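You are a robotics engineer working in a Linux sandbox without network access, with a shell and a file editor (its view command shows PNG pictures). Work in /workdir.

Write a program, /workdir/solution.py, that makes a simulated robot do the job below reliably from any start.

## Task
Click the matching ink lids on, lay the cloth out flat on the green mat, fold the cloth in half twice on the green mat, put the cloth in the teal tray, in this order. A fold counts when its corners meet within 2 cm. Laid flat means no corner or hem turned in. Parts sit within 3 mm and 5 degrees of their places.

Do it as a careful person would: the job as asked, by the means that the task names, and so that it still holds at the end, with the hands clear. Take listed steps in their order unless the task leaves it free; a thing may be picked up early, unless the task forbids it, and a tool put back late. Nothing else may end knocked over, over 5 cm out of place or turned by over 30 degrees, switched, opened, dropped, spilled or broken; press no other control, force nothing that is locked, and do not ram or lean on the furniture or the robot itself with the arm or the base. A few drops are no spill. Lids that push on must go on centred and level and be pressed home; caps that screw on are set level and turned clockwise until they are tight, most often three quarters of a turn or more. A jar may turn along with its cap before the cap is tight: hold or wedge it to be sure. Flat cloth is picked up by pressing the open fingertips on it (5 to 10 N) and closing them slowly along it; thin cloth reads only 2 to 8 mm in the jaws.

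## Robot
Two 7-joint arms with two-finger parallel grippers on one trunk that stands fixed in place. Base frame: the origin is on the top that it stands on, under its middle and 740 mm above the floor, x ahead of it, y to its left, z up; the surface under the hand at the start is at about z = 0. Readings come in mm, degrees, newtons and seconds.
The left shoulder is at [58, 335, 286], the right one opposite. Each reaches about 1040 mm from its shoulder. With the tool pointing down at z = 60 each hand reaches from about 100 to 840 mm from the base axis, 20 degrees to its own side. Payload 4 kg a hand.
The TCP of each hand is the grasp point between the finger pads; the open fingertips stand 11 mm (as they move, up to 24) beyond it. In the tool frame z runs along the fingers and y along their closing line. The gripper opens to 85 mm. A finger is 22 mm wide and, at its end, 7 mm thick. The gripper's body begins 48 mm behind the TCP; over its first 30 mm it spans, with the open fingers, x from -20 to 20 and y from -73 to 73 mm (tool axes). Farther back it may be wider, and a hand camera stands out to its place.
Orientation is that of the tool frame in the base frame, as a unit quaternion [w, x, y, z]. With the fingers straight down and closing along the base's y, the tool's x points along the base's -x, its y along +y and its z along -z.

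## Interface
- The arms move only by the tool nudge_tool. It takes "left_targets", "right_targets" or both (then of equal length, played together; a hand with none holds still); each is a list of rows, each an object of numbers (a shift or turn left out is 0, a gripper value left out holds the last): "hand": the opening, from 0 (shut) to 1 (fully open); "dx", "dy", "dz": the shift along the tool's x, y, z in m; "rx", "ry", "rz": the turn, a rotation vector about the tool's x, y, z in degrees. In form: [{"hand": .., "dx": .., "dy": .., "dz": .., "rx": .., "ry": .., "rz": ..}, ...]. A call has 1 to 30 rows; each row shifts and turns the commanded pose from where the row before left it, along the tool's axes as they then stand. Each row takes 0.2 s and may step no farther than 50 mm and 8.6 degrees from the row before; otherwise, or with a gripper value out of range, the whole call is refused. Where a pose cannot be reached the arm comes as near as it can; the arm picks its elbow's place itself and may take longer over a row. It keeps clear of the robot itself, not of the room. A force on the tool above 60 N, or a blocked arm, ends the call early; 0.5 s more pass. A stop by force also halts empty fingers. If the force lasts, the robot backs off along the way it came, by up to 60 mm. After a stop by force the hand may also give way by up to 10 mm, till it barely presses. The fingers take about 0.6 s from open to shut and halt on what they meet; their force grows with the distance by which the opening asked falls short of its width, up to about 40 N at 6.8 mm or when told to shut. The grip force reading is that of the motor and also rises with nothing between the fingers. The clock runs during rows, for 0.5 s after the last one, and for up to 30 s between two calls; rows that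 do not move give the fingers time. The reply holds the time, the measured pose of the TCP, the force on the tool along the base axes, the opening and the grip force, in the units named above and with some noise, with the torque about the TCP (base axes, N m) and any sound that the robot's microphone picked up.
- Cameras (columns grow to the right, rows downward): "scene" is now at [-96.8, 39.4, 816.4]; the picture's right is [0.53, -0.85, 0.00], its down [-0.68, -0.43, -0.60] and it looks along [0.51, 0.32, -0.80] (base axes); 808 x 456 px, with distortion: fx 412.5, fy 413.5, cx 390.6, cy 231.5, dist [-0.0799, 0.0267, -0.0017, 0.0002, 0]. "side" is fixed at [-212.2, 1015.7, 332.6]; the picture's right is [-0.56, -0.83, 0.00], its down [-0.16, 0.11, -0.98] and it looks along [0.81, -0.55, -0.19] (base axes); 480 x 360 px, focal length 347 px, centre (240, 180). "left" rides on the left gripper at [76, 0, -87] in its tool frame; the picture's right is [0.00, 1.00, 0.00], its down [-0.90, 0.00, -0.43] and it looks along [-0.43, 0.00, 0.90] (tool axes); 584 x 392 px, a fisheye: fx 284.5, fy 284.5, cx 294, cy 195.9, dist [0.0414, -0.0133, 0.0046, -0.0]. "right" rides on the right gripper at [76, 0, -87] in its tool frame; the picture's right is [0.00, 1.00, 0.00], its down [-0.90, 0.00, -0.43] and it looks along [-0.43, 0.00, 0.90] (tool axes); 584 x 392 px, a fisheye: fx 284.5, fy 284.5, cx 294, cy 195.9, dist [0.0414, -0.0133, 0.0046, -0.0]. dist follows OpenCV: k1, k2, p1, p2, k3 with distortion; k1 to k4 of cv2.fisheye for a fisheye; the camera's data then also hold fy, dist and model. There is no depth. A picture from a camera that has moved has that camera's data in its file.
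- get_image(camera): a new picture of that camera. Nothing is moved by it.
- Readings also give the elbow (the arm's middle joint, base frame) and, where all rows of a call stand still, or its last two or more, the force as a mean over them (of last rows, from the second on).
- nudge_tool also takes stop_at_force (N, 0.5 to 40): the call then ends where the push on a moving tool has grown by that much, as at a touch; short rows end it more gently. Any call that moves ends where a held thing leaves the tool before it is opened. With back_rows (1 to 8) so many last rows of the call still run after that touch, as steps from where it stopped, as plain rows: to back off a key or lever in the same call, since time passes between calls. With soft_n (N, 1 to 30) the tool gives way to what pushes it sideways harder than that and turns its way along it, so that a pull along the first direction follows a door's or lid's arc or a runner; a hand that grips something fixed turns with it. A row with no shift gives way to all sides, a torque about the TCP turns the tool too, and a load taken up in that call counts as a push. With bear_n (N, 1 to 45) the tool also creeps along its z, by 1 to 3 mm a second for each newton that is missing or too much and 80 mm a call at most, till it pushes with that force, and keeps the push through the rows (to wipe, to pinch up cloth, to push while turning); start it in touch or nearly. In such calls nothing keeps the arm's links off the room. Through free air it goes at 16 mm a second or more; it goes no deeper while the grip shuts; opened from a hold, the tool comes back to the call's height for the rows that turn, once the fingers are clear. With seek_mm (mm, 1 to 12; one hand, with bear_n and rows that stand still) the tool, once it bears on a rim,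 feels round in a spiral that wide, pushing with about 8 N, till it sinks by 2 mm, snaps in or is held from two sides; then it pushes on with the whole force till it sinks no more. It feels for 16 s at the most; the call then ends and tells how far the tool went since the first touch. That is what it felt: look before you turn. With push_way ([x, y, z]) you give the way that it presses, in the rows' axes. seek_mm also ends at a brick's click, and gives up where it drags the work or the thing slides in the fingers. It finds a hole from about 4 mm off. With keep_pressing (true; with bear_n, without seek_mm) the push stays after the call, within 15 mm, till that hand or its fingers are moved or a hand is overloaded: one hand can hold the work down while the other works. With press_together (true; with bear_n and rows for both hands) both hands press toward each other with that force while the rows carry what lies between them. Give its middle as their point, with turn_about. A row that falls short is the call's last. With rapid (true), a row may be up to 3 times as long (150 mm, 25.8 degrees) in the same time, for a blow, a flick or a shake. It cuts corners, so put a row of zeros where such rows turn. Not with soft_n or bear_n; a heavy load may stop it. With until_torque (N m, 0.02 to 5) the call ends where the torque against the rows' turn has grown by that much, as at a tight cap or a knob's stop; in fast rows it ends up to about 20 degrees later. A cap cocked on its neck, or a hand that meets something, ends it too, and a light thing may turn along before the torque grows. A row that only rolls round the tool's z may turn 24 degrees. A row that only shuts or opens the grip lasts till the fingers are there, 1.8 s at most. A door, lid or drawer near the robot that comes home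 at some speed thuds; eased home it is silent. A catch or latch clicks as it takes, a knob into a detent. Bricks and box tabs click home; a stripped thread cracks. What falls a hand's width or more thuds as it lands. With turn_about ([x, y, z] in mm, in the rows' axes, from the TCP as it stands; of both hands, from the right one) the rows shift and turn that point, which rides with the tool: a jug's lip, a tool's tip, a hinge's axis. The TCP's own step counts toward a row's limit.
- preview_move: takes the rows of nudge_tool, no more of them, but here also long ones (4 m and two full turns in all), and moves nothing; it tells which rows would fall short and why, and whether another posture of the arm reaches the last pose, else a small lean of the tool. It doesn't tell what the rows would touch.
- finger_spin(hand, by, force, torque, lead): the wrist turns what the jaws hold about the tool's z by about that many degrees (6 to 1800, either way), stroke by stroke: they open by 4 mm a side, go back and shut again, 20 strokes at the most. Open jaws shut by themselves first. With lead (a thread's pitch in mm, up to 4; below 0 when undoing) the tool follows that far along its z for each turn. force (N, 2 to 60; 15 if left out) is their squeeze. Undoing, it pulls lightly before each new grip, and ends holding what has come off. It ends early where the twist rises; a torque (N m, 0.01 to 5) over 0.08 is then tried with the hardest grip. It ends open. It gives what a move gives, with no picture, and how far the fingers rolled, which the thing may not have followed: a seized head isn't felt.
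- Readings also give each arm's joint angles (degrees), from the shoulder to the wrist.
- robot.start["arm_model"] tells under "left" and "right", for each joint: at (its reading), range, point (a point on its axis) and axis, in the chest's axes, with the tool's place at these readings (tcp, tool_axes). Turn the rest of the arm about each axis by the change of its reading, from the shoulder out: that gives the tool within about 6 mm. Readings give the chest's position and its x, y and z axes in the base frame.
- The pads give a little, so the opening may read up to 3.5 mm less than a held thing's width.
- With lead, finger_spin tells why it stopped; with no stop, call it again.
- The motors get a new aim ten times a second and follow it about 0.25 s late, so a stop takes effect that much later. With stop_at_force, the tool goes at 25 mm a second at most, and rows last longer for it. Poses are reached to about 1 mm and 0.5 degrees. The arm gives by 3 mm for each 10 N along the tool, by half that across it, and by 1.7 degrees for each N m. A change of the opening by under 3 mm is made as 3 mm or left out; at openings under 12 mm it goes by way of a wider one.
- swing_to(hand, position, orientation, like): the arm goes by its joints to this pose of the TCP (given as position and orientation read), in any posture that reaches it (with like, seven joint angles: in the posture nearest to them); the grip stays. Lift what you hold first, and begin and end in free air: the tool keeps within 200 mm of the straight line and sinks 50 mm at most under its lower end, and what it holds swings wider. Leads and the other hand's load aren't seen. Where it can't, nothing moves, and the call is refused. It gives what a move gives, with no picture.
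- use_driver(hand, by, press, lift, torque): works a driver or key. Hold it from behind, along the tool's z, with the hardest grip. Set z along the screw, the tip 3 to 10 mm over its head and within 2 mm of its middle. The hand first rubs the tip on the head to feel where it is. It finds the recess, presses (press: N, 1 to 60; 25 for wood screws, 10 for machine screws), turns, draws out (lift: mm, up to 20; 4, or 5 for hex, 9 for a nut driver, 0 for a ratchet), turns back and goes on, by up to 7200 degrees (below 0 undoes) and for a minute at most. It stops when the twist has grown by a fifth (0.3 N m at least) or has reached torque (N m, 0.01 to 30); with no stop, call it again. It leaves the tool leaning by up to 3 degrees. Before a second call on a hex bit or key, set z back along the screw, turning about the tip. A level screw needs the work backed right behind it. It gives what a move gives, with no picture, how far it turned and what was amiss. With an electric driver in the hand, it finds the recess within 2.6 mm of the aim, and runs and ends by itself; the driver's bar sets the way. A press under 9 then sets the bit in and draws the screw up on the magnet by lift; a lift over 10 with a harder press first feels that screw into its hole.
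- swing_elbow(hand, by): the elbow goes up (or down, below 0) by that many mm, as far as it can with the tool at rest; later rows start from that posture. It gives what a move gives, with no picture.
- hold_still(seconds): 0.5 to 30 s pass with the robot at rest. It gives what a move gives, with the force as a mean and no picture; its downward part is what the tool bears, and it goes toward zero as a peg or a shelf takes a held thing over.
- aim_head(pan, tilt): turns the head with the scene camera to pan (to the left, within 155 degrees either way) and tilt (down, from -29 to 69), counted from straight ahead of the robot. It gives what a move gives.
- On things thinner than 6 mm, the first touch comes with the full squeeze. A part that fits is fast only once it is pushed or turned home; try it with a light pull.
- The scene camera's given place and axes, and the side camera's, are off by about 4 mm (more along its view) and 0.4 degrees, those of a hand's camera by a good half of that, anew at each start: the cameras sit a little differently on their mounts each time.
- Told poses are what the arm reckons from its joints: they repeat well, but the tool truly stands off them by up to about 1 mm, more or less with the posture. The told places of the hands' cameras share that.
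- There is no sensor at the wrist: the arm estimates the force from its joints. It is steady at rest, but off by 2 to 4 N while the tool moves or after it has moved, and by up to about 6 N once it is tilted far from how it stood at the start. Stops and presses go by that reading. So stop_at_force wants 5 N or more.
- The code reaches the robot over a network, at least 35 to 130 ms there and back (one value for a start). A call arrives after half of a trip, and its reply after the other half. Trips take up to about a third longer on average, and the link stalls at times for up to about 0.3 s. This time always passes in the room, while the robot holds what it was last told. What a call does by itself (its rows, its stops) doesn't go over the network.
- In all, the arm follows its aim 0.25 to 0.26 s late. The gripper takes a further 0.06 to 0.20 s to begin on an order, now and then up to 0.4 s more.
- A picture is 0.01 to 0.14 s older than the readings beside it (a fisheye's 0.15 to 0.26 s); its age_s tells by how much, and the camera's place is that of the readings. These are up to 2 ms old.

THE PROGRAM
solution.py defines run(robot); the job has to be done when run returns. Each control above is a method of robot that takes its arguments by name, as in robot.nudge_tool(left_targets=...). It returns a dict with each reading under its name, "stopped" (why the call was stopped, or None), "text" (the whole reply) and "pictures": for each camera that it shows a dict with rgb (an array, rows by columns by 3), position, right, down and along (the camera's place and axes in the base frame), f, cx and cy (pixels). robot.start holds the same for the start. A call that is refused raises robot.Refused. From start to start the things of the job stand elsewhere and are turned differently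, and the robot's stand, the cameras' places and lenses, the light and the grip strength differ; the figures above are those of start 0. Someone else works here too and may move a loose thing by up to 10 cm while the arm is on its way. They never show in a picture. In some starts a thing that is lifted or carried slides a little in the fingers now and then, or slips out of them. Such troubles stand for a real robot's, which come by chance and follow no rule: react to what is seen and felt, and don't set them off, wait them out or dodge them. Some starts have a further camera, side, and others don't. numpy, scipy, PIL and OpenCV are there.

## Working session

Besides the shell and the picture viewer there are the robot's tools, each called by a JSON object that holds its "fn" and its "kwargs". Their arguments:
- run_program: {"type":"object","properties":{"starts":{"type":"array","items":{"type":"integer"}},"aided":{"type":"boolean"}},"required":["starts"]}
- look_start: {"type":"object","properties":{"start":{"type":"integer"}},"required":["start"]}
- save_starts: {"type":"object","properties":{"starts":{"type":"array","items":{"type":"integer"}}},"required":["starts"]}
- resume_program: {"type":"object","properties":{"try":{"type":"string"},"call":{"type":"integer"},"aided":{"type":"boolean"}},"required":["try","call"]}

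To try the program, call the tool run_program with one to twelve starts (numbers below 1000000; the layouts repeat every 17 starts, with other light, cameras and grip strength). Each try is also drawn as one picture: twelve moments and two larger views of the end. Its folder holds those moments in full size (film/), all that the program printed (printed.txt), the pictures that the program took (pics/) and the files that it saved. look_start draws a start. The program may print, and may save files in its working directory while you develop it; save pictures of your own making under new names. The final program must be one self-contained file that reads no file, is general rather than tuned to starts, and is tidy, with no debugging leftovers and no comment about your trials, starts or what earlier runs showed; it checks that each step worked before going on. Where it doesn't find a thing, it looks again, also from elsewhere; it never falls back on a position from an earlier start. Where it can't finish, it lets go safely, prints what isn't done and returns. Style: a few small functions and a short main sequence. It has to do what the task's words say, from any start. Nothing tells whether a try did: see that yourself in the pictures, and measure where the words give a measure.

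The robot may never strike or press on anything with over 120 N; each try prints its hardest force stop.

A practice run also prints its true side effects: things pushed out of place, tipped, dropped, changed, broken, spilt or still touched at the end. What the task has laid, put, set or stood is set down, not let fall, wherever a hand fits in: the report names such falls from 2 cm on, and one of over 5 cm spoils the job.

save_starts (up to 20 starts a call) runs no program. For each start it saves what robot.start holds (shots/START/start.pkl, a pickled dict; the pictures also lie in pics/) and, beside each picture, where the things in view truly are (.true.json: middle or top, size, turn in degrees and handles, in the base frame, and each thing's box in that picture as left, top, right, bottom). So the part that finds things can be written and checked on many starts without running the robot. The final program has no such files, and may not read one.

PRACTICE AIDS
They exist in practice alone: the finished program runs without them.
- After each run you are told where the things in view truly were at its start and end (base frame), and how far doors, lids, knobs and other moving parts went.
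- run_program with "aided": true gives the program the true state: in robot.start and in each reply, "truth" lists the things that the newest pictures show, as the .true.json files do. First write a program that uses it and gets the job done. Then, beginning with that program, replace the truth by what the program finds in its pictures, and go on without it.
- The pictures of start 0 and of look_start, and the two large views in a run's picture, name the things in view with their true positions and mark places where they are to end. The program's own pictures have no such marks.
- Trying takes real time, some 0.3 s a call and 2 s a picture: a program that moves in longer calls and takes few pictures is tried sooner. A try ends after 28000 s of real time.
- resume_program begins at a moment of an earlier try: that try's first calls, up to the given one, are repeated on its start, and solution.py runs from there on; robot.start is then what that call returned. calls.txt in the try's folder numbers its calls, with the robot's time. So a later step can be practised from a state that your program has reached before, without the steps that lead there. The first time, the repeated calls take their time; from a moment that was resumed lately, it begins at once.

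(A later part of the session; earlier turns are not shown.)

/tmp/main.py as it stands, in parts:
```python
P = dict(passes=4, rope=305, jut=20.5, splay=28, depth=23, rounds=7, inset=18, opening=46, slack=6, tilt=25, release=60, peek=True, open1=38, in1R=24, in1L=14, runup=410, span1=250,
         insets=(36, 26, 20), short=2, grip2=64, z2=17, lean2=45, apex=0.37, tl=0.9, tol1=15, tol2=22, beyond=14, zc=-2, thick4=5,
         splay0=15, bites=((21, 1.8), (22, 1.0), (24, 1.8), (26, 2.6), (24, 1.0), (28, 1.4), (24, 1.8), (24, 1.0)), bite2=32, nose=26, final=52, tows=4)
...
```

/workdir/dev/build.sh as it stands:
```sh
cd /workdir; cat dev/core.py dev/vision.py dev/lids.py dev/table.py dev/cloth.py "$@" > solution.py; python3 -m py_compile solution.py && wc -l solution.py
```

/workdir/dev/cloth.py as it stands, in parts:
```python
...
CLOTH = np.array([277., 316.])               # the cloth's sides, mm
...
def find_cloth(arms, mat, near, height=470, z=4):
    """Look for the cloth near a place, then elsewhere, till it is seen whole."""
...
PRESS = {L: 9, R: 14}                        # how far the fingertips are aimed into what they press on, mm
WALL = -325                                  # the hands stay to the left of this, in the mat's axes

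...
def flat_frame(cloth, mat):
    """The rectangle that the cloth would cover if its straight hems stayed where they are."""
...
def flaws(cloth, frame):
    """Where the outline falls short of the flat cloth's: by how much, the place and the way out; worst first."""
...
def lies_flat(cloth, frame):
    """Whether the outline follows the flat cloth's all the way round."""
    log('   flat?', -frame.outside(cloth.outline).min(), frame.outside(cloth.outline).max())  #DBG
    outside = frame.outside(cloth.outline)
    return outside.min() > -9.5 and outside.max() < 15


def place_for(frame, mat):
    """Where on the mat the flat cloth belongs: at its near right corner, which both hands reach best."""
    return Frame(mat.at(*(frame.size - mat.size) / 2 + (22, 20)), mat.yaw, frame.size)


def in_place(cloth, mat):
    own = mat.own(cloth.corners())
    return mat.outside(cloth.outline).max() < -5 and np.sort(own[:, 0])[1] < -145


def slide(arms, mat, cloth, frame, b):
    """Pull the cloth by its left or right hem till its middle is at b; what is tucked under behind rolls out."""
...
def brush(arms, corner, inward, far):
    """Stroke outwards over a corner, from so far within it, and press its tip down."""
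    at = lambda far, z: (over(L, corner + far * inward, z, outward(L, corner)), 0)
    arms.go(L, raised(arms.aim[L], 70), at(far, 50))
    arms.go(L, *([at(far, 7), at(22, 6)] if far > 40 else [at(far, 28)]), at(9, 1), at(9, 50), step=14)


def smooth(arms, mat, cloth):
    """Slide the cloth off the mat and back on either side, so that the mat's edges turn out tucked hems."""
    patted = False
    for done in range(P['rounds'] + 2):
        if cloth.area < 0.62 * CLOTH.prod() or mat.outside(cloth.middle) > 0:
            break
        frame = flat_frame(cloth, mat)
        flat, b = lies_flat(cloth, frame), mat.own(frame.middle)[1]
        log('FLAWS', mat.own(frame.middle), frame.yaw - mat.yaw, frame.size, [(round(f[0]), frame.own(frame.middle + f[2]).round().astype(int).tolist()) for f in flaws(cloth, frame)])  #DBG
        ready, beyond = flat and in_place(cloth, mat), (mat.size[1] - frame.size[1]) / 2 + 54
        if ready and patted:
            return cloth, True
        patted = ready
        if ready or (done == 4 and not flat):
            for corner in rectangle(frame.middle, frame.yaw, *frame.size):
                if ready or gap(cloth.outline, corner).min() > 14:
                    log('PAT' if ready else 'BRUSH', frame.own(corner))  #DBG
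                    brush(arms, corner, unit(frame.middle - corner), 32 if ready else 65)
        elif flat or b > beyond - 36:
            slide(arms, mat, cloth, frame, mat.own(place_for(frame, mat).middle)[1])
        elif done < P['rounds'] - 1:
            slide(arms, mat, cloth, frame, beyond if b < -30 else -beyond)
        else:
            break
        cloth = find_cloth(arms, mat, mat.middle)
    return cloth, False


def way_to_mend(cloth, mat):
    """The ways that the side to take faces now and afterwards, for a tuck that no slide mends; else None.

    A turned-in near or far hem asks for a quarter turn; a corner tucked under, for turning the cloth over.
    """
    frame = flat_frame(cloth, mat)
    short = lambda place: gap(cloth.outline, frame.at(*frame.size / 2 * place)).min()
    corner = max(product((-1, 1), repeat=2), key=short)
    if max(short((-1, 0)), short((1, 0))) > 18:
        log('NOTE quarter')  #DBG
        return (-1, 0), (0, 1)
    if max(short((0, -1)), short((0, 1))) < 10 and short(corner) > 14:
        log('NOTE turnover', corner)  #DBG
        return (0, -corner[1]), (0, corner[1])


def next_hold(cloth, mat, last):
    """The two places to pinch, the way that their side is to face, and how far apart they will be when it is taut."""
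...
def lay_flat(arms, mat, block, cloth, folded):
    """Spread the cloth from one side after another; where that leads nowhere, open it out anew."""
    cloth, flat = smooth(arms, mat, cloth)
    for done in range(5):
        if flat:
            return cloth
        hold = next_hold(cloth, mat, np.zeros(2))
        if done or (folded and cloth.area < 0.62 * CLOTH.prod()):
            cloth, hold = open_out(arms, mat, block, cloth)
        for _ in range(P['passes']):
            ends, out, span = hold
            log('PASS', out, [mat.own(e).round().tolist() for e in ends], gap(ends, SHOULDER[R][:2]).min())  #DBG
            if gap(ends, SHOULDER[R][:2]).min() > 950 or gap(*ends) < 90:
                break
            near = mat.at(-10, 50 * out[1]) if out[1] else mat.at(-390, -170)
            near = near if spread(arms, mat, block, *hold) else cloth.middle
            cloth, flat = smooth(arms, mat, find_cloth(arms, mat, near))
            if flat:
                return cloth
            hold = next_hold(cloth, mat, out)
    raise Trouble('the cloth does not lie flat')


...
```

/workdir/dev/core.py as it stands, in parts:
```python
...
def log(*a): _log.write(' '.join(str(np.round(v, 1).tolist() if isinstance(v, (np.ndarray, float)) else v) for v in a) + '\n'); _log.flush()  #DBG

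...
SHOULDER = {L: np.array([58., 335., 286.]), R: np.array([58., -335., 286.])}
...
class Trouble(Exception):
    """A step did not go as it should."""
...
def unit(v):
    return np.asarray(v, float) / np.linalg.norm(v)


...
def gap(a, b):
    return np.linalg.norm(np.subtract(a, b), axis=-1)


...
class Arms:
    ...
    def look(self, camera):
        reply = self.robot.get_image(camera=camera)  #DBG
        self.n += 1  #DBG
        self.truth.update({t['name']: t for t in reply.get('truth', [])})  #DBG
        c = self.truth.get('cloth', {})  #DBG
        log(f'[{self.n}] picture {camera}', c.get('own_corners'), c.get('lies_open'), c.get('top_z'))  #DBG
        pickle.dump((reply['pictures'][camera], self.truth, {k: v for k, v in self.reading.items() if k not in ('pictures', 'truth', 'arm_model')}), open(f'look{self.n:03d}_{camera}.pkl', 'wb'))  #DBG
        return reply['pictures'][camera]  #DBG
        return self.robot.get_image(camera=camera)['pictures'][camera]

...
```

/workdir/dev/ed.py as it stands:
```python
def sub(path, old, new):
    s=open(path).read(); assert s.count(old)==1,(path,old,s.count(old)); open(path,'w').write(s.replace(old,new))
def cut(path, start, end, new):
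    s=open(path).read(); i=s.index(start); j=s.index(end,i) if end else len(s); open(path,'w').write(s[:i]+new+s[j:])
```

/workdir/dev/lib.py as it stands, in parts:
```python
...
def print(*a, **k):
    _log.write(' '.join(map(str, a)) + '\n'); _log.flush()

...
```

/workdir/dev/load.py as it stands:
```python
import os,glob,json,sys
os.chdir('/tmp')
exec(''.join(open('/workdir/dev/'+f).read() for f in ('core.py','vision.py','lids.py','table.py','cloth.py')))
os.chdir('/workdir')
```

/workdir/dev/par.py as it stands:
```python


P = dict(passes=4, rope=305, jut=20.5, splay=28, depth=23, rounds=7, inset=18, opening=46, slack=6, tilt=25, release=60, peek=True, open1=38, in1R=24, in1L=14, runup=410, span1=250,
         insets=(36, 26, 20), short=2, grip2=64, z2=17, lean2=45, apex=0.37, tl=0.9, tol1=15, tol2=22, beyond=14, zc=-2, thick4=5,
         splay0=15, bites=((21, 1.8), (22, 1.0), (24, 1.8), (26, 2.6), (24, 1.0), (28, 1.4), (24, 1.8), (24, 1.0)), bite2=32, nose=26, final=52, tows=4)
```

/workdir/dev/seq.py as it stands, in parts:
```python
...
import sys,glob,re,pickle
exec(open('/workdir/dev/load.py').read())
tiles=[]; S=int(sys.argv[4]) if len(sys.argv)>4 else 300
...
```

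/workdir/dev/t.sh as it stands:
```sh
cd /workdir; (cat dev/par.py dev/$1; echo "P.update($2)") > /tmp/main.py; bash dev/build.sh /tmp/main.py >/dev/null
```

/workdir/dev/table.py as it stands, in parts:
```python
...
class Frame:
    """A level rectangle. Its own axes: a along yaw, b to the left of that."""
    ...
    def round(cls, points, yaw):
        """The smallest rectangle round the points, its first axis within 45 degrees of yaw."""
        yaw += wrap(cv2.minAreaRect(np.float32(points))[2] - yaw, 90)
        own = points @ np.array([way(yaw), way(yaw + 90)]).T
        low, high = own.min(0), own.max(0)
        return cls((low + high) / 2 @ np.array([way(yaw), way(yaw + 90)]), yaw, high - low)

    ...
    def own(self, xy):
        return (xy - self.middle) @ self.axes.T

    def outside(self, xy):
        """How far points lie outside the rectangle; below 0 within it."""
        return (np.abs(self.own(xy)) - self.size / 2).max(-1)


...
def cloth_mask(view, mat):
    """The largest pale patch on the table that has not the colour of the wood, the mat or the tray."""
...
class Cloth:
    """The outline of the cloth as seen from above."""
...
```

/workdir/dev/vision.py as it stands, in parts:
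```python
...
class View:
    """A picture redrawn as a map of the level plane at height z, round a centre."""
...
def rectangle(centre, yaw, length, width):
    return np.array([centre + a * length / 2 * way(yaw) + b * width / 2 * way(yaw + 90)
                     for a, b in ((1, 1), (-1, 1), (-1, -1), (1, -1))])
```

{"fn": "run_program", "kwargs": {"starts": [62,48,55], "aided": true}}

```text
start 62: the program ran to its end; ended at 67 s after 29 calls; force stops 0; side effects: none; picture: runs/129_start62/film.png
truly, at the start (base frame, mm): ink pad block middle [373.0, 261.0, 13.0], turned -135.0 degrees; red ink pad lid middle [254.0, 317.0, 8.0], turned 170.0 degrees; green ink pad lid middle [352.0, 401.0, 8.0], turned -54.0 degrees; blue ink pad lid middle [328.0, 337.0, 8.0], turned -130.0 degrees; cloth middle [542.0, 132.0, 21.0], its own corners [[608.0, 92.0, 3.0], [525.0, 32.0, 1.0], [418.0, 123.0, 15.0], [590.0, 238.0, 2.0]], 28% lying open; green mat top [641.0, 464.0, 2.0], turned -135.0 degrees; cloth tray top [840.0, 727.0, 4.0], turned -136.0 degrees
truly, at the end (base frame, mm): ink pad block middle [373.0, 261.0, 13.0], turned -135.0 degrees; red ink pad lid middle [254.0, 317.0, 8.0], turned 170.0 degrees; green ink pad lid middle [352.0, 401.0, 8.0], turned -54.0 degrees; blue ink pad lid middle [328.0, 337.0, 8.0], turned -130.0 degrees; cloth middle [542.0, 132.0, 21.0], its own corners [[608.0, 92.0, 3.0], [525.0, 32.0, 1.0], [418.0, 123.0, 15.0], [590.0, 238.0, 2.0]], 28% lying open; green mat top [641.0, 464.0, 2.0], turned -135.0 degrees; cloth tray top [840.0, 727.0, 4.0], turned -136.0 degrees

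start 48: the program ran to its end; ended at 56 s after 27 calls; force stops 0; side effects: none; picture: runs/129_start48/film.png
truly, at the start (base frame, mm): ink pad block middle [311.0, 273.0, 13.0], turned 50.0 degrees; red ink pad lid middle [243.0, 337.0, 8.0], turned -35.0 degrees; green ink pad lid middle [328.0, 430.0, 8.0], turned -135.0 degrees; blue ink pad lid middle [281.0, 387.0, 8.0], turned -133.0 degrees; cloth middle [468.0, 204.0, 19.0], its own corners [[517.0, 141.0, 1.0], [428.0, 115.0, 3.0], [345.0, 234.0, 22.0], [525.0, 227.0, 3.0]], 23% lying open; green mat top [606.0, 500.0, 2.0], turned -135.0 degrees; cloth tray top [783.0, 780.0, 4.0], turned -137.0 degrees
truly, at the end (base frame, mm): ink pad block middle [311.0, 273.0, 13.0], turned 50.0 degrees; red ink pad lid middle [243.0, 337.0, 8.0], turned -35.0 degrees; green ink pad lid middle [328.0, 430.0, 8.0], turned -135.0 degrees; blue ink pad lid middle [281.0, 387.0, 8.0], turned -133.0 degrees; cloth middle [468.0, 204.0, 19.0], its own corners [[517.0, 141.0, 1.0], [428.0, 115.0, 3.0], [345.0, 234.0, 22.0], [525.0, 227.0, 3.0]], 23% lying open; green mat top [606.0, 500.0, 2.0], turned -135.0 degrees; cloth tray top [783.0, 780.0, 4.0], turned -137.0 degrees

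start 55: the program ran to its end; ended at 55 s after 27 calls; force stops 0; side effects: none; picture: runs/129_start55/film.png
truly, at the start (base frame, mm): ink pad block middle [404.0, 295.0, 13.0], turned -137.0 degrees; red ink pad lid middle [287.0, 338.0, 8.0], turned 115.0 degrees; green ink pad lid middle [426.0, 419.0, 8.0], turned -146.0 degrees; blue ink pad lid middle [328.0, 399.0, 8.0], turned 117.0 degrees; cloth middle [553.0, 163.0, 17.0], its own corners [[583.0, 116.0, 3.0], [492.0, 55.0, 20.0], [439.0, 244.0, 17.0], [622.0, 190.0, 38.0]], 26% lying open; green mat top [677.0, 500.0, 2.0], turned -135.0 degrees; cloth tray top [878.0, 755.0, 4.0], turned -138.0 degrees
truly, at the end (base frame, mm): ink pad block middle [404.0, 295.0, 13.0], turned -137.0 degrees; red ink pad lid middle [287.0, 338.0, 8.0], turned 115.0 degrees; green ink pad lid middle [426.0, 419.0, 8.0], turned -146.0 degrees; blue ink pad lid middle [328.0, 399.0, 8.0], turned 117.0 degrees; cloth middle [553.0, 163.0, 17.0], its own corners [[583.0, 116.0, 3.0], [492.0, 55.0, 20.0], [439.0, 244.0, 17.0], [622.0, 190.0, 38.0]], 26% lying open; green mat top [677.0, 500.0, 2.0], turned -135.0 degrees; cloth tray top [878.0, 755.0, 4.0], turned -138.0 degrees
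```

```bash
cd /workdir; for s in 62 48 55; do grep -E "^J|UNFLIP|out of reach|leant|NOTE" runs/129_start$s/log.txt | cut -c1-420; echo; done
```

```text
NOTE touch 220.1 [-1.7, -0.6, -1.2] stopped in row 12 (left hand): the force on the tool changed by as much as was asked; the commanded pose now lies on the row's line, as far along as the tool got
NOTE touch 220.0 [3.0, 0.3, -2.6] stopped in row 8 (left hand): the force on the tool changed by as much as was asked; the commanded pose now lies on the row's line, as far along as the tool got
J [36.0, 19.7, 4.2, 78.7, 8.4, 79.6, -78.5]
NOTE pat [-0.8, 0.0, 0.4]
J [-35.6, 61.2, -63.6, 73.5, -126.1, -76.3, 108.5]
UNFLIP [-35.6, 61.2, -63.6, 73.5, -126.1, -76.3, 108.5] [-71.2, 15.5, -43.2, 110.8, -140.8, -19.0, 145.3]
UNFLIPPED [-34.3, 10.9, 2.3, 111.6, -4.2, 15.8, 4.9] 61.5 [507.2, 652.2, 299.0, 34.9, 41.8, 0.2] ['time_s: 61.5', 'chest position: [0.0, -0.1, 285.9]', 'chest axes: [[1.0, 0.0001, 0.0], [-0.0001, 1.0, 0.0], [0.0, 0.0, 1.0]]', 'head pan, tilt: [16.0, 53.7]']
J [-3.8, 28.7, 9.4, 84.0, 1.3, 59.2, -33.8] [583.7, 451.0, 230.1, 44.8, 10.1, 0.1] [583.6, 452.0, 231.1, 45.0, 10.0, 0.0]
J [35.7, 19.8, 3.5, 79.1, 8.9, 79.1, -79.0] [476.3, 118.3, 328.4, 45.0, 10.2, 0.1] [476.3, 118.3, 328.4, 45.0, 10.0, 0.0]

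NOTE touch 221.0 [-0.8, 5.9, -1.4] stopped in row 13 (left hand): the force on the tool changed by as much as was asked; the commanded pose now lies on the row's line, as far along as the tool got
NOTE touch 221.2 [-2.0, 6.7, -2.5] stopped in row 8 (left hand): the force on the tool changed by as much as was asked; the commanded pose now lies on the row's line, as far along as the tool got
J [7.1, 16.2, -33.0, 86.7, 18.9, 79.0, -87.6]
NOTE pat [-1.7, 2.2, -0.8]
J [14.6, 49.6, 50.6, 83.3, -39.9, 65.8, -2.6]
J [2.9, 26.4, 26.5, 89.9, -8.3, 57.1, -20.7] [549.5, 487.2, 231.0, 45.0, 10.3, 0.2] [549.0, 486.5, 231.1, 45.0, 10.0, 0.0]
J [45.5, 13.4, 17.9, 88.1, 5.6, 76.3, -74.3] [442.4, 153.5, 329.7, 45.0, 10.0, 0.1] [442.3, 153.5, 331.1, 45.0, 10.0, 0.0]

NOTE touch 221.3 [-0.3, 2.4, 0.7] stopped in row 12 (left hand): the force on the tool changed by as much as was asked; the commanded pose now lies on the row's line, as far along as the tool got
NOTE touch 221.4 [-0.7, 3.2, 1.5] stopped in row 8 (left hand): the force on the tool changed by as much as was asked; the commanded pose now lies on the row's line, as far along as the tool got
J [29.3, 21.5, 2.3, 76.1, 8.8, 79.5, -73.6]
NOTE pat [2.3, 1.0, 0.4]
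J [10.3, 56.0, 47.6, 66.3, -39.5, 73.1, -10.3]
J [4.2, 35.4, 29.8, 75.5, -13.6, 64.2, -20.3] [616.8, 483.1, 231.0, 44.9, 10.1, 0.3] [616.6, 483.0, 231.1, 45.0, 10.0, 0.0]
J [46.0, 22.6, 28.3, 76.6, -1.4, 79.2, -64.6] [510.4, 150.5, 330.7, 44.8, 10.1, 0.2] [509.9, 150.1, 331.1, 45.0, 10.0, 0.0]
```

```bash
cd /workdir; bash dev/s.sh 128 2>&1 | tr '\n' ' ' | sed 's/== /\n/g' | grep -E "start(51|56)" | sed 's/.*REJECTED/REJ/'; python3 dev/seq.py 128_51 176 999 257; cp /tmp/a.png /tmp/b.png; python3 dev/seq.py 128_56 174 999 257; python3 -c "
import cv2,numpy as np
cv2.imwrite('/tmp/a.png',np.vstack([cv2.imread('/tmp/b.png'),cv2.imread('/tmp/a.png')]))"
```

```text
REJ(343) g5.2 rope198 g4.0 rope209 g4.0 TR rope372 g7.2/6.4 hem246 P[-1,0] g11.6/5.2 P[0,-1] g6.4/3.2 s s s s b s P[0,1] g6.0/7.6 s s s s b s P[-1,0] FAILED time cap 
REJ(314) g4.1 TR rope381 g4.4/2.4 hem261 P[-1,0] g2.4/4.8 P[0,1] g4.4/2.7 s s s s b b s P[0,-1] g1.4/2.7 lost s s s s b b s P[-1,0] g3.7/2.7 g2.4 TR FAILED time cap 
```

View /tmp/a.png

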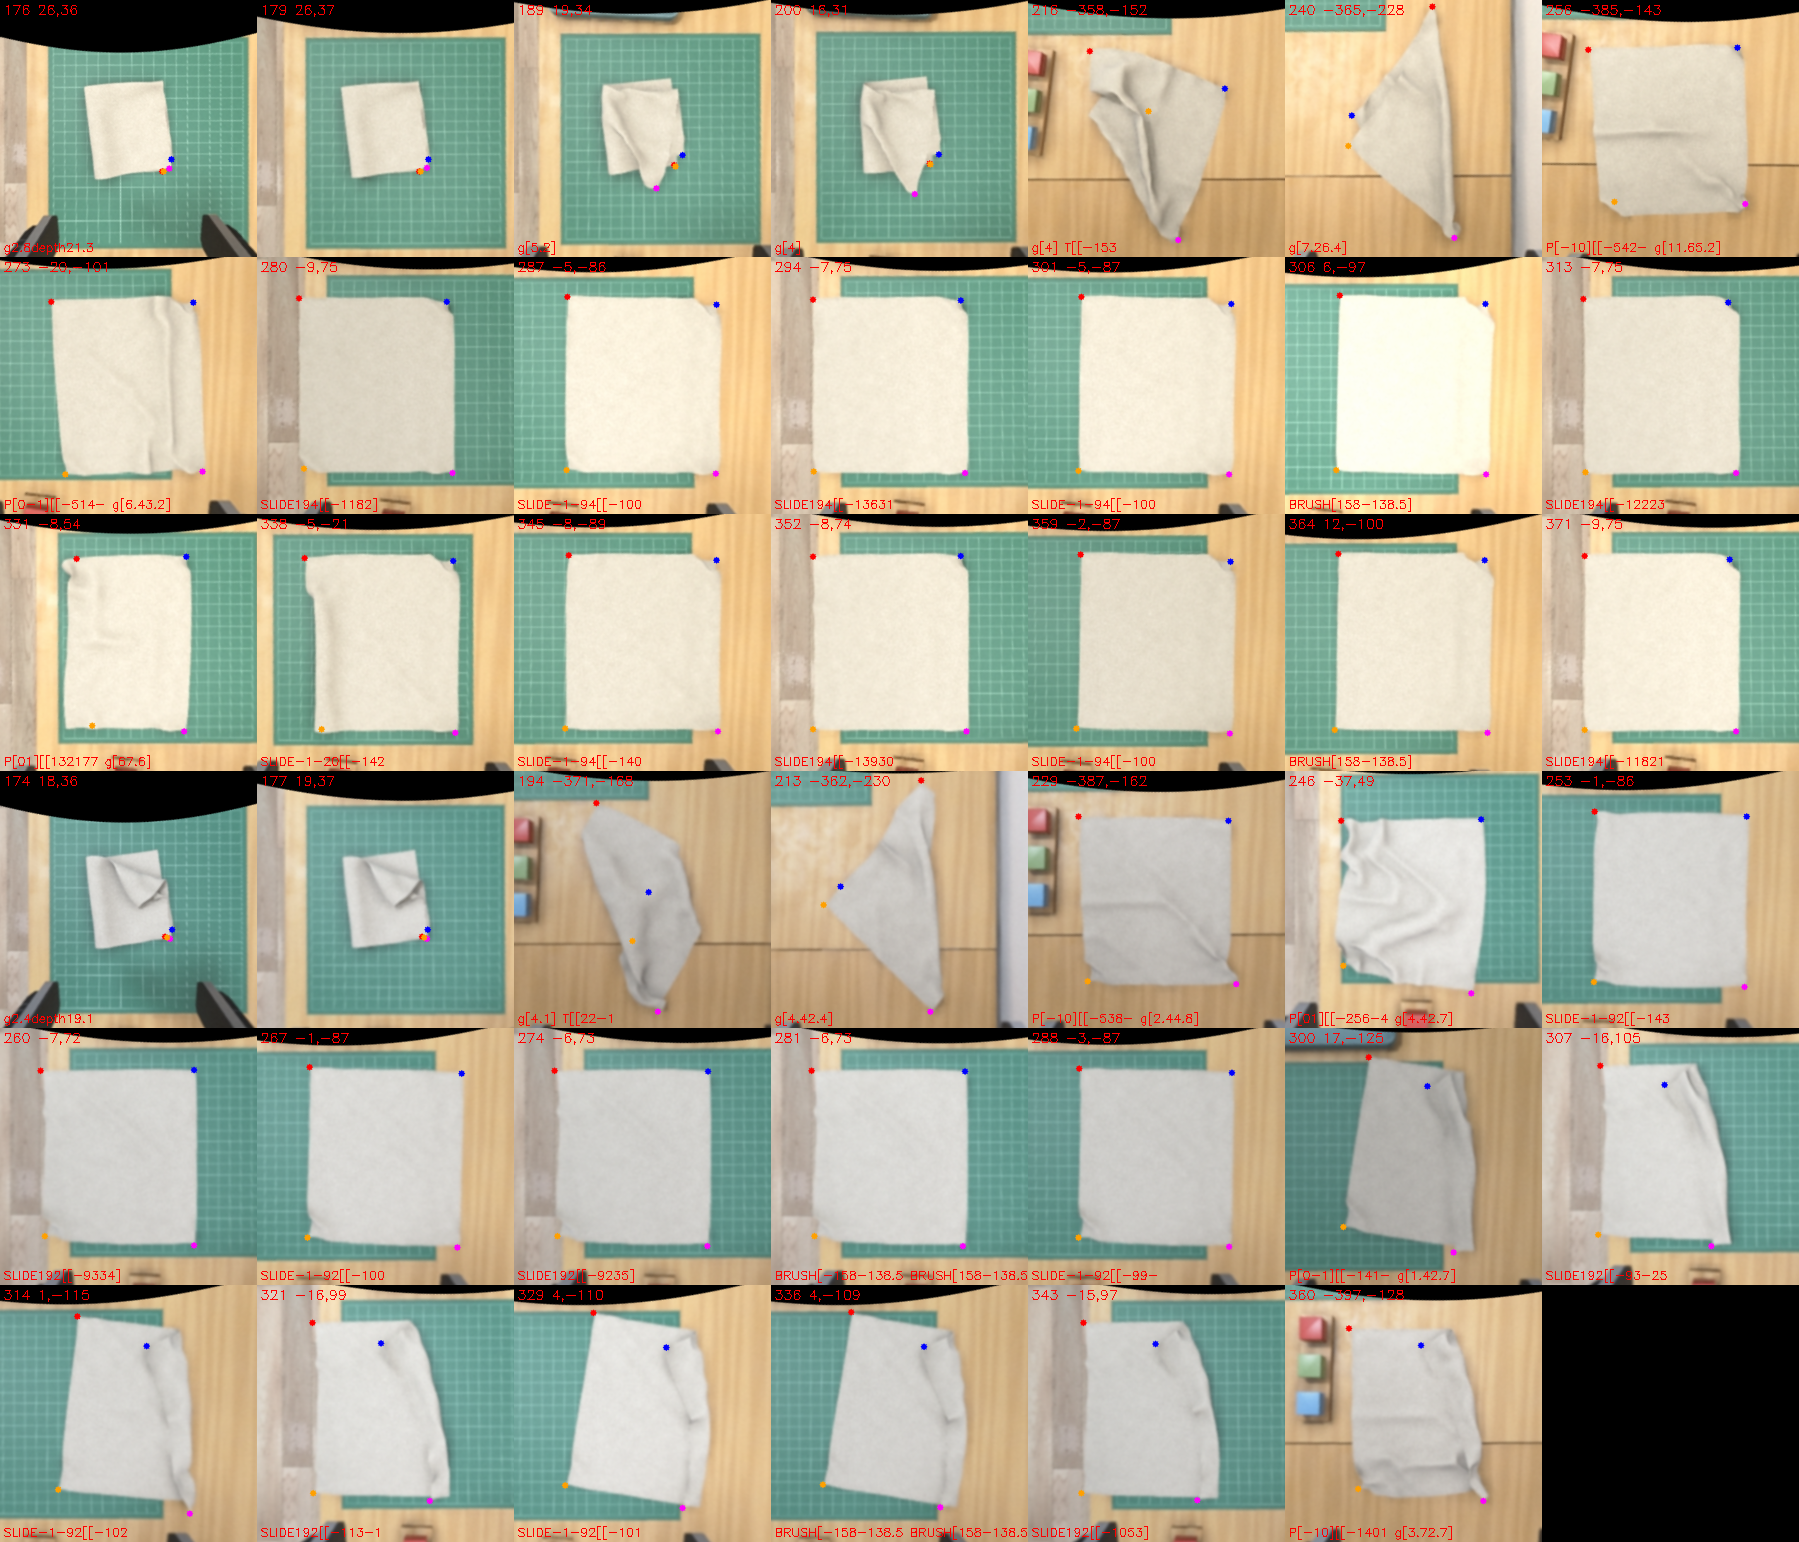

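```bash
cd /workdir; awk '/STAGE REJECTED/{c++} c==1' runs/128_start56/log.txt | grep -E "flat\?|FLAWS|picture left|BRUSH|   cloth" | cut -c1-200 | sed -n 9,40p; awk '/STAGE REJECTED/{c++} c==1' runs/128_start51/log.txt | grep -A6 -B3 -E "BRUSH" | cut -c1-250 | head -24; python3 - <<'E'
exec(open('/workdir/dev/load.py').read())
import pickle
t=[]
for s,n,k in ((51,280,1),(51,301,1),(51,306,1),(51,313,1),(56,253,3),(56,267,3),(56,274,3),(56,288,3),(47,330,1),(47,344,1),(47,393,1),(47,419,1)):
    pic,truth,rd=pickle.load(open(f'runs/128_start{s}/look{n:03d}_left.pkl','rb'))
    c=np.array(truth['cloth']['own_corners'],float)
    v=View(pic,c[k,:2],70,3,0.4); m=v.rgb.shape[0]
    im=np.ascontiguousarray(np.clip(v.rgb,0,255).astype(np.uint8)[::-1])
    im=cv2.warpAffine(im,cv2.getRotationMatrix2D((m/2,m/2),45,1),(m,m))[25:-25,25:-25].copy()
    cv2.circle(im,(m//2-25,m//2-25),2,(255,0,0),-1); cv2.putText(im,f'{s} {n} z{c[k,2]}',(3,14),0,0.5,(255,0,0),1); t.append(im)
cv2.imwrite('/tmp/a.png',np.vstack([np.hstack(t[i:i+4]) for i in (0,4,8)])[...,::-1])
E
```

```text
[229] picture left [[526.0, 314.0, 3.0], [712.0, 119.0, 1.0], [513.0, -98.0, 1.0], [329.0, 94.0, 5.0]] 0.9 15.0
   cloth [-387.0, -161.6] 91 True [[-534.2, -303.6], [-250.0, -293.0], [-239.4, -25.8], [-527.9, -44.8]]
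[246] picture left [[627.0, 697.0, 8.0], [806.0, 522.0, 3.0], [573.0, 314.0, 2.0], [446.0, 512.0, 3.0]] 0.9 28.0
   cloth [-37.0, 48.8] 86 True [[-198.8, -56.1], [103.5, -76.2], [105.6, 178.3], [-151.1, 169.9]]
   flat? 43.5 2.3
FLAWS [-50.5, 57.5] 0.5 [316.0, 277.0] [(56, [-1, 1]), (22, [-1, -1]), (20, [-1, 0]), (12, [1, 1]), (12, [0, 1]), (3, [1, -1]), (2, [0, -1]), (1, [1, 0])]
[253] picture left [[754.0, 643.0, 10.0], [943.0, 446.0, 1.0], [722.0, 230.0, 1.0], [537.0, 430.0, 3.0]] 1.0 19.0
   cloth [-0.9, -86.0] 97 True [[-153.8, -219.6], [145.3, -223.8], [155.9, 45.6], [-144.2, 48.8]]
   flat? 11.0 0.6
FLAWS [-1.9, -85.0] -0.8 [316.0, 277.0] [(12, [-1, 1]), (5, [1, -1]), (4, [-1, -1]), (2, [1, 1]), (2, [0, -1]), (1, [0, 1]), (1, [1, 0]), (1, [-1, 0])]
[260] picture left [[620.0, 766.0, 1.0], [815.0, 571.0, 3.0], [594.0, 349.0, 3.0], [414.0, 550.0, 1.0]] 1.0 13.0
   cloth [-6.9, 72.4] 89 True [[-162.3, -47.7], [145.3, -47.7], [146.4, 195.2], [-151.7, 196.2]]
   flat? 31.3 0.4
FLAWS [-7.6, 57.7] 0.1 [316.0, 277.0] [(30, [0, -1]), (25, [1, -1]), (24, [-1, -1]), (8, [-1, 1]), (1, [1, 0]), (1, [1, 1]), (0, [-1, 0]), (0, [0, 1])]
[267] picture left [[756.0, 645.0, 6.0], [943.0, 445.0, 1.0], [716.0, 228.0, 1.0], [538.0, 432.0, 4.0]] 1.0 14.0
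   cloth [-0.8, -86.9] 98 True [[-158.0, -217.4], [144.2, -224.9], [158.0, 45.6], [-141.1, 49.9]]
   flat? 11.7 0.7
FLAWS [-1.9, -86.0] -1.5 [316.0, 277.0] [(12, [-1, 1]), (5, [1, -1]), (3, [-1, -1]), (2, [0, 1]), (1, [1, 0]), (1, [-1, 0]), (1, [0, -1]), (0, [1, 1])]
[274] picture left [[620.0, 767.0, 1.0], [815.0, 571.0, 3.0], [593.0, 351.0, 3.0], [413.0, 553.0, 1.0]] 1.0 12.0
   cloth [-5.5, 72.8] 89 True [[-162.3, -45.6], [145.3, -47.7], [148.5, 195.2], [-151.7, 196.2]]
   flat? 32.2 0.2
FLAWS [-6.0, 57.7] 0.1 [316.0, 277.0] [(30, [0, -1]), (27, [1, -1]), (25, [-1, -1]), (7, [-1, 1]), (1, [-1, 0]), (0, [1, 0]), (0, [1, 1]), (0, [0, 1])]
BRUSH [-158.0, -138.5]
BRUSH [158.0, -138.5]
[281] picture left [[620.0, 767.0, 1.0], [815.0, 571.0, 3.0], [591.0, 351.0, 3.0], [413.0, 553.0, 1.0]] 1.0 12.0
   cloth [-5.8, 73.0] 88 True [[-163.3, -44.5], [143.2, -47.7], [148.5, 195.2], [-151.7, 196.2]]
   flat? 33.1 0.1
FLAWS [-6.3, 57.7] 0.0 [316.0, 277.0] [(31, [0, -1]), (26, [1, -1]), (25, [-1, -1]), (6, [-1, 1]), (1, [-1, 0]), (0, [1, 0]), (0, [1, 1]), (0, [0, 1])]
[288] picture left [[752.0, 643.0, 7.0], [942.0, 445.0, 1.0], [716.0, 226.0, 1.0], [538.0, 430.0, 3.0]] 1.0 15.0
   cloth [-2.7, -87.2] 98 True [[-159.1, -218.5], [143.2, -223.8], [153.8, 47.7], [-145.3, 47.7]]
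   flat? 12.2 0.9
FLAWS [-3.9, -86.2] -1.1 [316.0, 277.0] [(12, [-1, 1]), (6, [1, -1]), (3, [-1, -1]), (1, [0, 1]), (1, [1, 0]), (1, [0, -1]), (1, [-1, 0]), (0, [1, 1])]
   cloth [-4.6, -87.2] 99 True [[-157.0, -220.6], [137.9, -220.6], [154.9, 44.5], [-153.8, 49.9]]
   flat? 14.4 1.1
FLAWS [-3.6, -88.2] -1.0 [316.0, 277.0] [(13, [1, -1]), (4, [-1, -1]), (3, [-1, 1]), (2, [1, 0]), (1, [0, -1]), (0, [1, 1]), (0, [-1, 0]), (-1, [0, 1])]
BRUSH [158.0, -138.5]
[302] t=628.0 l n=10 p=[875.5, 440.1, 76.9, 6.8, 21.3, 0.5] F=[-0.4, 1.5, -1.3] w=0.0 gf=17.6 
[303] t=631.0 l n=12 p=[927.5, 442.3, 76.8, 6.8, 31.3, 0.4] F=[-1.2, 1.8, -1.3] w=0.0 gf=17.4 
[304] ELBOW left [-9.6, 45.4, 65.9] [-5.9, -0.7, 76.9] [-8.8, 32.4, 73.0] [-11.5, 75.9, -22.7, 25.4, -153.7, -49.5, 173.2] rque: [-0.07, 0.12, -0.23] right_grip_width: 85.2 right_finger_force: 0.1 right_joint angles: [53.6, 3.0, 29.5, 114.7, -1.0, 63
[305] t=635.2 l n=12 p=[633.4, 452.7, 370.7, 44.9, 10.4, 0.0] F=[0.2, 0.6, 1.0] w=85.2 gf=0.0 r n=12 p=[330.8, -199.7, 244.0, 20.4, -0.3, -0.6] F=[2.1, 0.2, 0.8] w=85.2 gf=0.0 
[306] picture left [[773.0, 642.0, 3.0], [946.0, 447.0, 7.0], [733.0, 228.0, 1.0], [547.0, 425.0, 3.0]] 1.0 10.0
   cloth [5.9, -96.9] 99 True [[-148.5, -227.0], [145.3, -228.0], [166.5, 32.9], [-142.1, 40.3]]
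--
   cloth [-2.0, -86.7] 100 True [[-159.1, -218.5], [141.1, -219.6], [158.0, 45.6], [-150.6, 53.0]]
   flat? 12.9 1.7
FLAWS [-0.9, -87.7] -1.1 [316.0, 277.0] [(13, [1, -1]), (2, [-1, -1]), (1, [-1, 1]), (1, [1, 0]), (1, [-1, 0]), (0, [0, -1]), (0, [0, 1]), (0, [1, 1])]
BRUSH [158.0, -138.5]
[360] t=770.0 l n=10 p=[878.9, 440.3, 78.9, 7.1, 21.4, -0.1] F=[-1.1, -0.9, -1.0] w=0.0 gf=17.9 
   resync left [2.1, -1.0, 2.6, 0.1, 0.4, -0.1]
[361] t=773.0 l n=12 p=[928.7, 443.4, 75.5, 6.8, 32.2, 0.1] F=[-1.1, 1.3, -1.8] w=0.0 gf=17.3 
[362] ELBOW left [-10.2, 48.0, 71.1] [-6.1, -0.8, 83.9] [-9.1, 31.1, 82.0] [-11.6, 74.9, -19.9, 28.0, -156.8, -46.5, 173.6] orque: [-0.21, 0.31, 0.05] right_grip_width: 85.2 right_finger_force: 0.0 right_joint angles: [61.3, 2.9, 38.5, 116.6, -1.9, 6
[363] t=778.1 l n=12 p=[632.7, 454.1, 368.5, 44.8, 10.1, -0.1] F=[-0.7, 1.8, 0.9] w=85.2 gf=0.1 r n=12 p=[329.9, -200.1, 244.1, 20.6, 0.3, -0.1] F=[3.5, -0.5, 1.7] w=85.2 gf=0.0 
   resync left [-1.1, 1.1, -2.6, -0.2, 0.1, -0.1]
```

View /tmp/a.png

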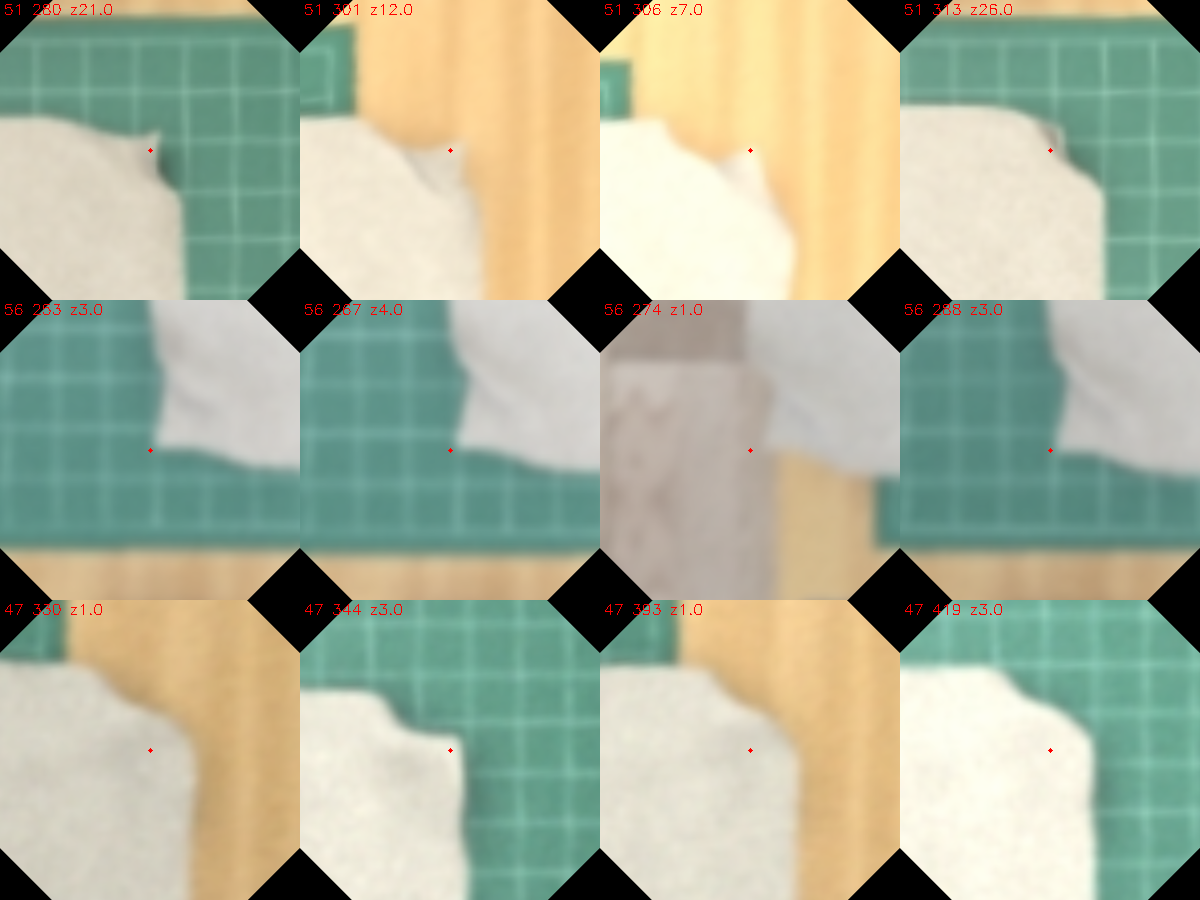

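```bash
cd /workdir; cat > /tmp/e.py <<'E'
exec(open('dev/ed.py').read())
cut('dev/cloth.py',"def smooth(","def way_to_mend(",'''def smooth(arms, mat, cloth):
    """Slide the cloth off the mat and back on either side, so that the mat's edges turn out tucked hems.

    Returns the cloth, and whether it lies flat in its place.
    """
    patted = brushed = False
    for done in range(P['rounds'] + 2):
        if cloth.area < 0.62 * CLOTH.prod() or mat.outside(cloth.middle) > 0:
            break
        frame = flat_frame(cloth, mat)
        flat, on_left = lies_flat(cloth, frame), mat.own(cloth.outline)[:, 1].max() > mat.size[1] / 2 - 8
        log('FLAWS', mat.own(frame.middle), frame.yaw - mat.yaw, frame.size, [(round(f[0]), frame.own(frame.middle + f[2]).round().astype(int).tolist()) for f in flaws(cloth, frame)])  #DBG
        ready, beyond = flat and in_place(cloth, mat), (mat.size[1] - frame.size[1]) / 2 + 54
        if ready and patted:
            return cloth, True
        patted = ready
        if ready or (done > 3 and not (flat or on_left or brushed)):
            brushed = brushed or not ready
            for corner in rectangle(frame.middle, frame.yaw, *frame.size):
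                if ready or gap(cloth.outline, corner).min() > 12:
                    log('PAT' if ready else 'BRUSH', frame.own(corner))  #DBG
                    brush(arms, corner, unit(frame.middle - corner), 32 if ready else 65)
        elif flat or on_left:
            slide(arms, mat, cloth, frame, mat.own(place_for(frame, mat).middle)[1])
        elif done < P['rounds'] - 1:
            slide(arms, mat, cloth, frame, beyond if mat.own(frame.middle)[1] < -30 else -beyond)
        else:
            break
        cloth = find_cloth(arms, mat, mat.middle)
    return cloth, False


''')
sub('dev/cloth.py','''            ends, out, span = hold
''','''            if arms.reading['time_s'] > PATIENCE:
                raise Trouble('the cloth will not lie flat in good time')
            ends, out, span = hold
''')
sub('dev/cloth.py','''WALL = -325 ''','''PATIENCE = 1800                              # when the last go at spreading the cloth may begin, s
WALL = -325 ''')
E
python3 /tmp/e.py; grep -n "def place_for" -A5 dev/cloth.py; bash dev/t.sh m5.py "cap=1100"; cat > /tmp/c.py <<'E'
exec(open('/workdir/dev/load.py').read())
import pickle,re,glob
for s,ns in ((51,(273,280,301,306,313,338,371)),(56,(246,253,260,288,307,314)),(47,(302,309,330,344,407,419))):
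    d=f'runs/128_start{s}'
    for l in open(d+'/log.txt'):
        if l.startswith('   green'):
            g=re.findall(r'\[.*?\]',l); sz=eval(g[1])
            if max(sz)>300: mat=Frame(eval(g[0]),float(l.split(']')[1].split()[0]),sz)
    for n in ns:
        pic,truth,rd=pickle.load(open(f'{d}/look{n:03d}_left.pkl','rb'))
        v=View(pic,mat.middle,300,4,1.5); c=Cloth(v,cloth_mask(v,mat))
        h=next_hold(c,mat,np.array([0,1]))
        print(s,n,round(mat.own(c.outline)[:,1].max()),round(c.area/CLOTH.prod(),2),way_to_mend(c,mat),mat.own(np.array(h[0])).round().tolist(),h[1],h[2],round(gap(h[0],SHOULDER[R][:2]).min()))
E
python3 /tmp/c.py 2>&1 | grep -v -E "^   side|^NOTE"
```

```text
350:def place_for(frame, mat):
351-    """Where on the mat the flat cloth belongs: at its near right corner, which both hands reach best."""
352-    return Frame(mat.at(*(frame.size - mat.size) / 2 + (22, 20)), mat.yaw, frame.size)
353-
354-
355-def in_place(cloth, mat):
Traceback (most recent call last):
  File "/tmp/c.py", line 12, in <module>
    h=next_hold(c,mat,np.array([0,1]))
  File "<string>", line 1138, in next_hold
NameError: name 'P' is not defined
```

```bash
cd /workdir; sed -i "1a exec(open('/workdir/dev/par.py').read())" /tmp/c.py; python3 /tmp/c.py 2>&1 | grep -v -E "^   side|^NOTE"; python3 -m pyflakes solution.py 2>/dev/null | head
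```

```text
51 273 36 0.93 None [[-153.0, -216.0], [106.0, -200.0]] [ 0. -1.] 271.0 878
51 280 197 0.88 None [[-143.0, -29.0], [121.0, -21.0]] [ 0. -1.] 271.0 894
51 301 52 0.99 ((0, 1), (0, -1)) [[137.0, 27.0], [-136.0, 32.0]] [ 0 -1] 271.0 910
51 306 41 0.99 ((0, 1), (0, -1)) [[148.0, 15.0], [-125.0, 22.0]] [ 0 -1] 271.0 920
51 313 197 0.9 None [[-145.0, 179.0], [-143.0, -29.0]] [-1.  0.] 271.0 893
51 338 122 0.94 None [[-146.0, -132.0], [121.0, -126.0]] [ 0. -1.] 271.0 883
51 371 197 0.9 None [[-147.0, 179.0], [-147.0, -29.0]] [-1.  0.] 271.0 889
56 246 196 0.86 ((-1, 0), (0, 1)) [[-136.0, 149.0], [-177.0, -42.0]] [0 1] 232.0 857
56 253 53 0.97 ((0, -1), (0, 1)) [[-136.0, -202.0], [128.0, -206.0]] [0 1] 271.0 893
56 260 196 0.89 None [[-144.0, -30.0], [127.0, -30.0]] [ 0. -1.] 271.0 891
56 288 52 0.98 ((0, -1), (0, 1)) [[-141.0, -201.0], [126.0, -205.0]] [0 1] 271.0 888
56 307 196 0.65 None [[-157.0, 19.0], [125.0, 70.0]] [ 0. -1.] 271.0 886
56 314 8 0.78 None [[154.0, -43.0], [-116.0, -12.0]] [0. 1.] 271.0 922
47 302 196 0.88 None [[-158.0, -67.0], [59.0, -82.0]] [ 0. -1.] 232.0 876
47 309 162 0.97 ((0, 1), (0, -1)) [[99.0, 135.0], [-131.0, 132.0]] [ 0 -1] 232.0 943
47 330 93 0.97 ((0, 1), (0, -1)) [[105.0, 67.0], [-127.0, 64.0]] [ 0 -1] 232.0 929
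47 344 196 0.9 None [[-142.0, 176.0], [-142.0, -70.0]] [-1.  0.] 271.0 891
47 407 92 0.98 ((0, 1), (0, -1)) [[97.0, 66.0], [-134.0, 61.0]] [ 0 -1] 232.0 921
47 419 196 0.9 None [[-138.0, 176.0], [-138.0, -70.0]] [-1.  0.] 271.0 896
```

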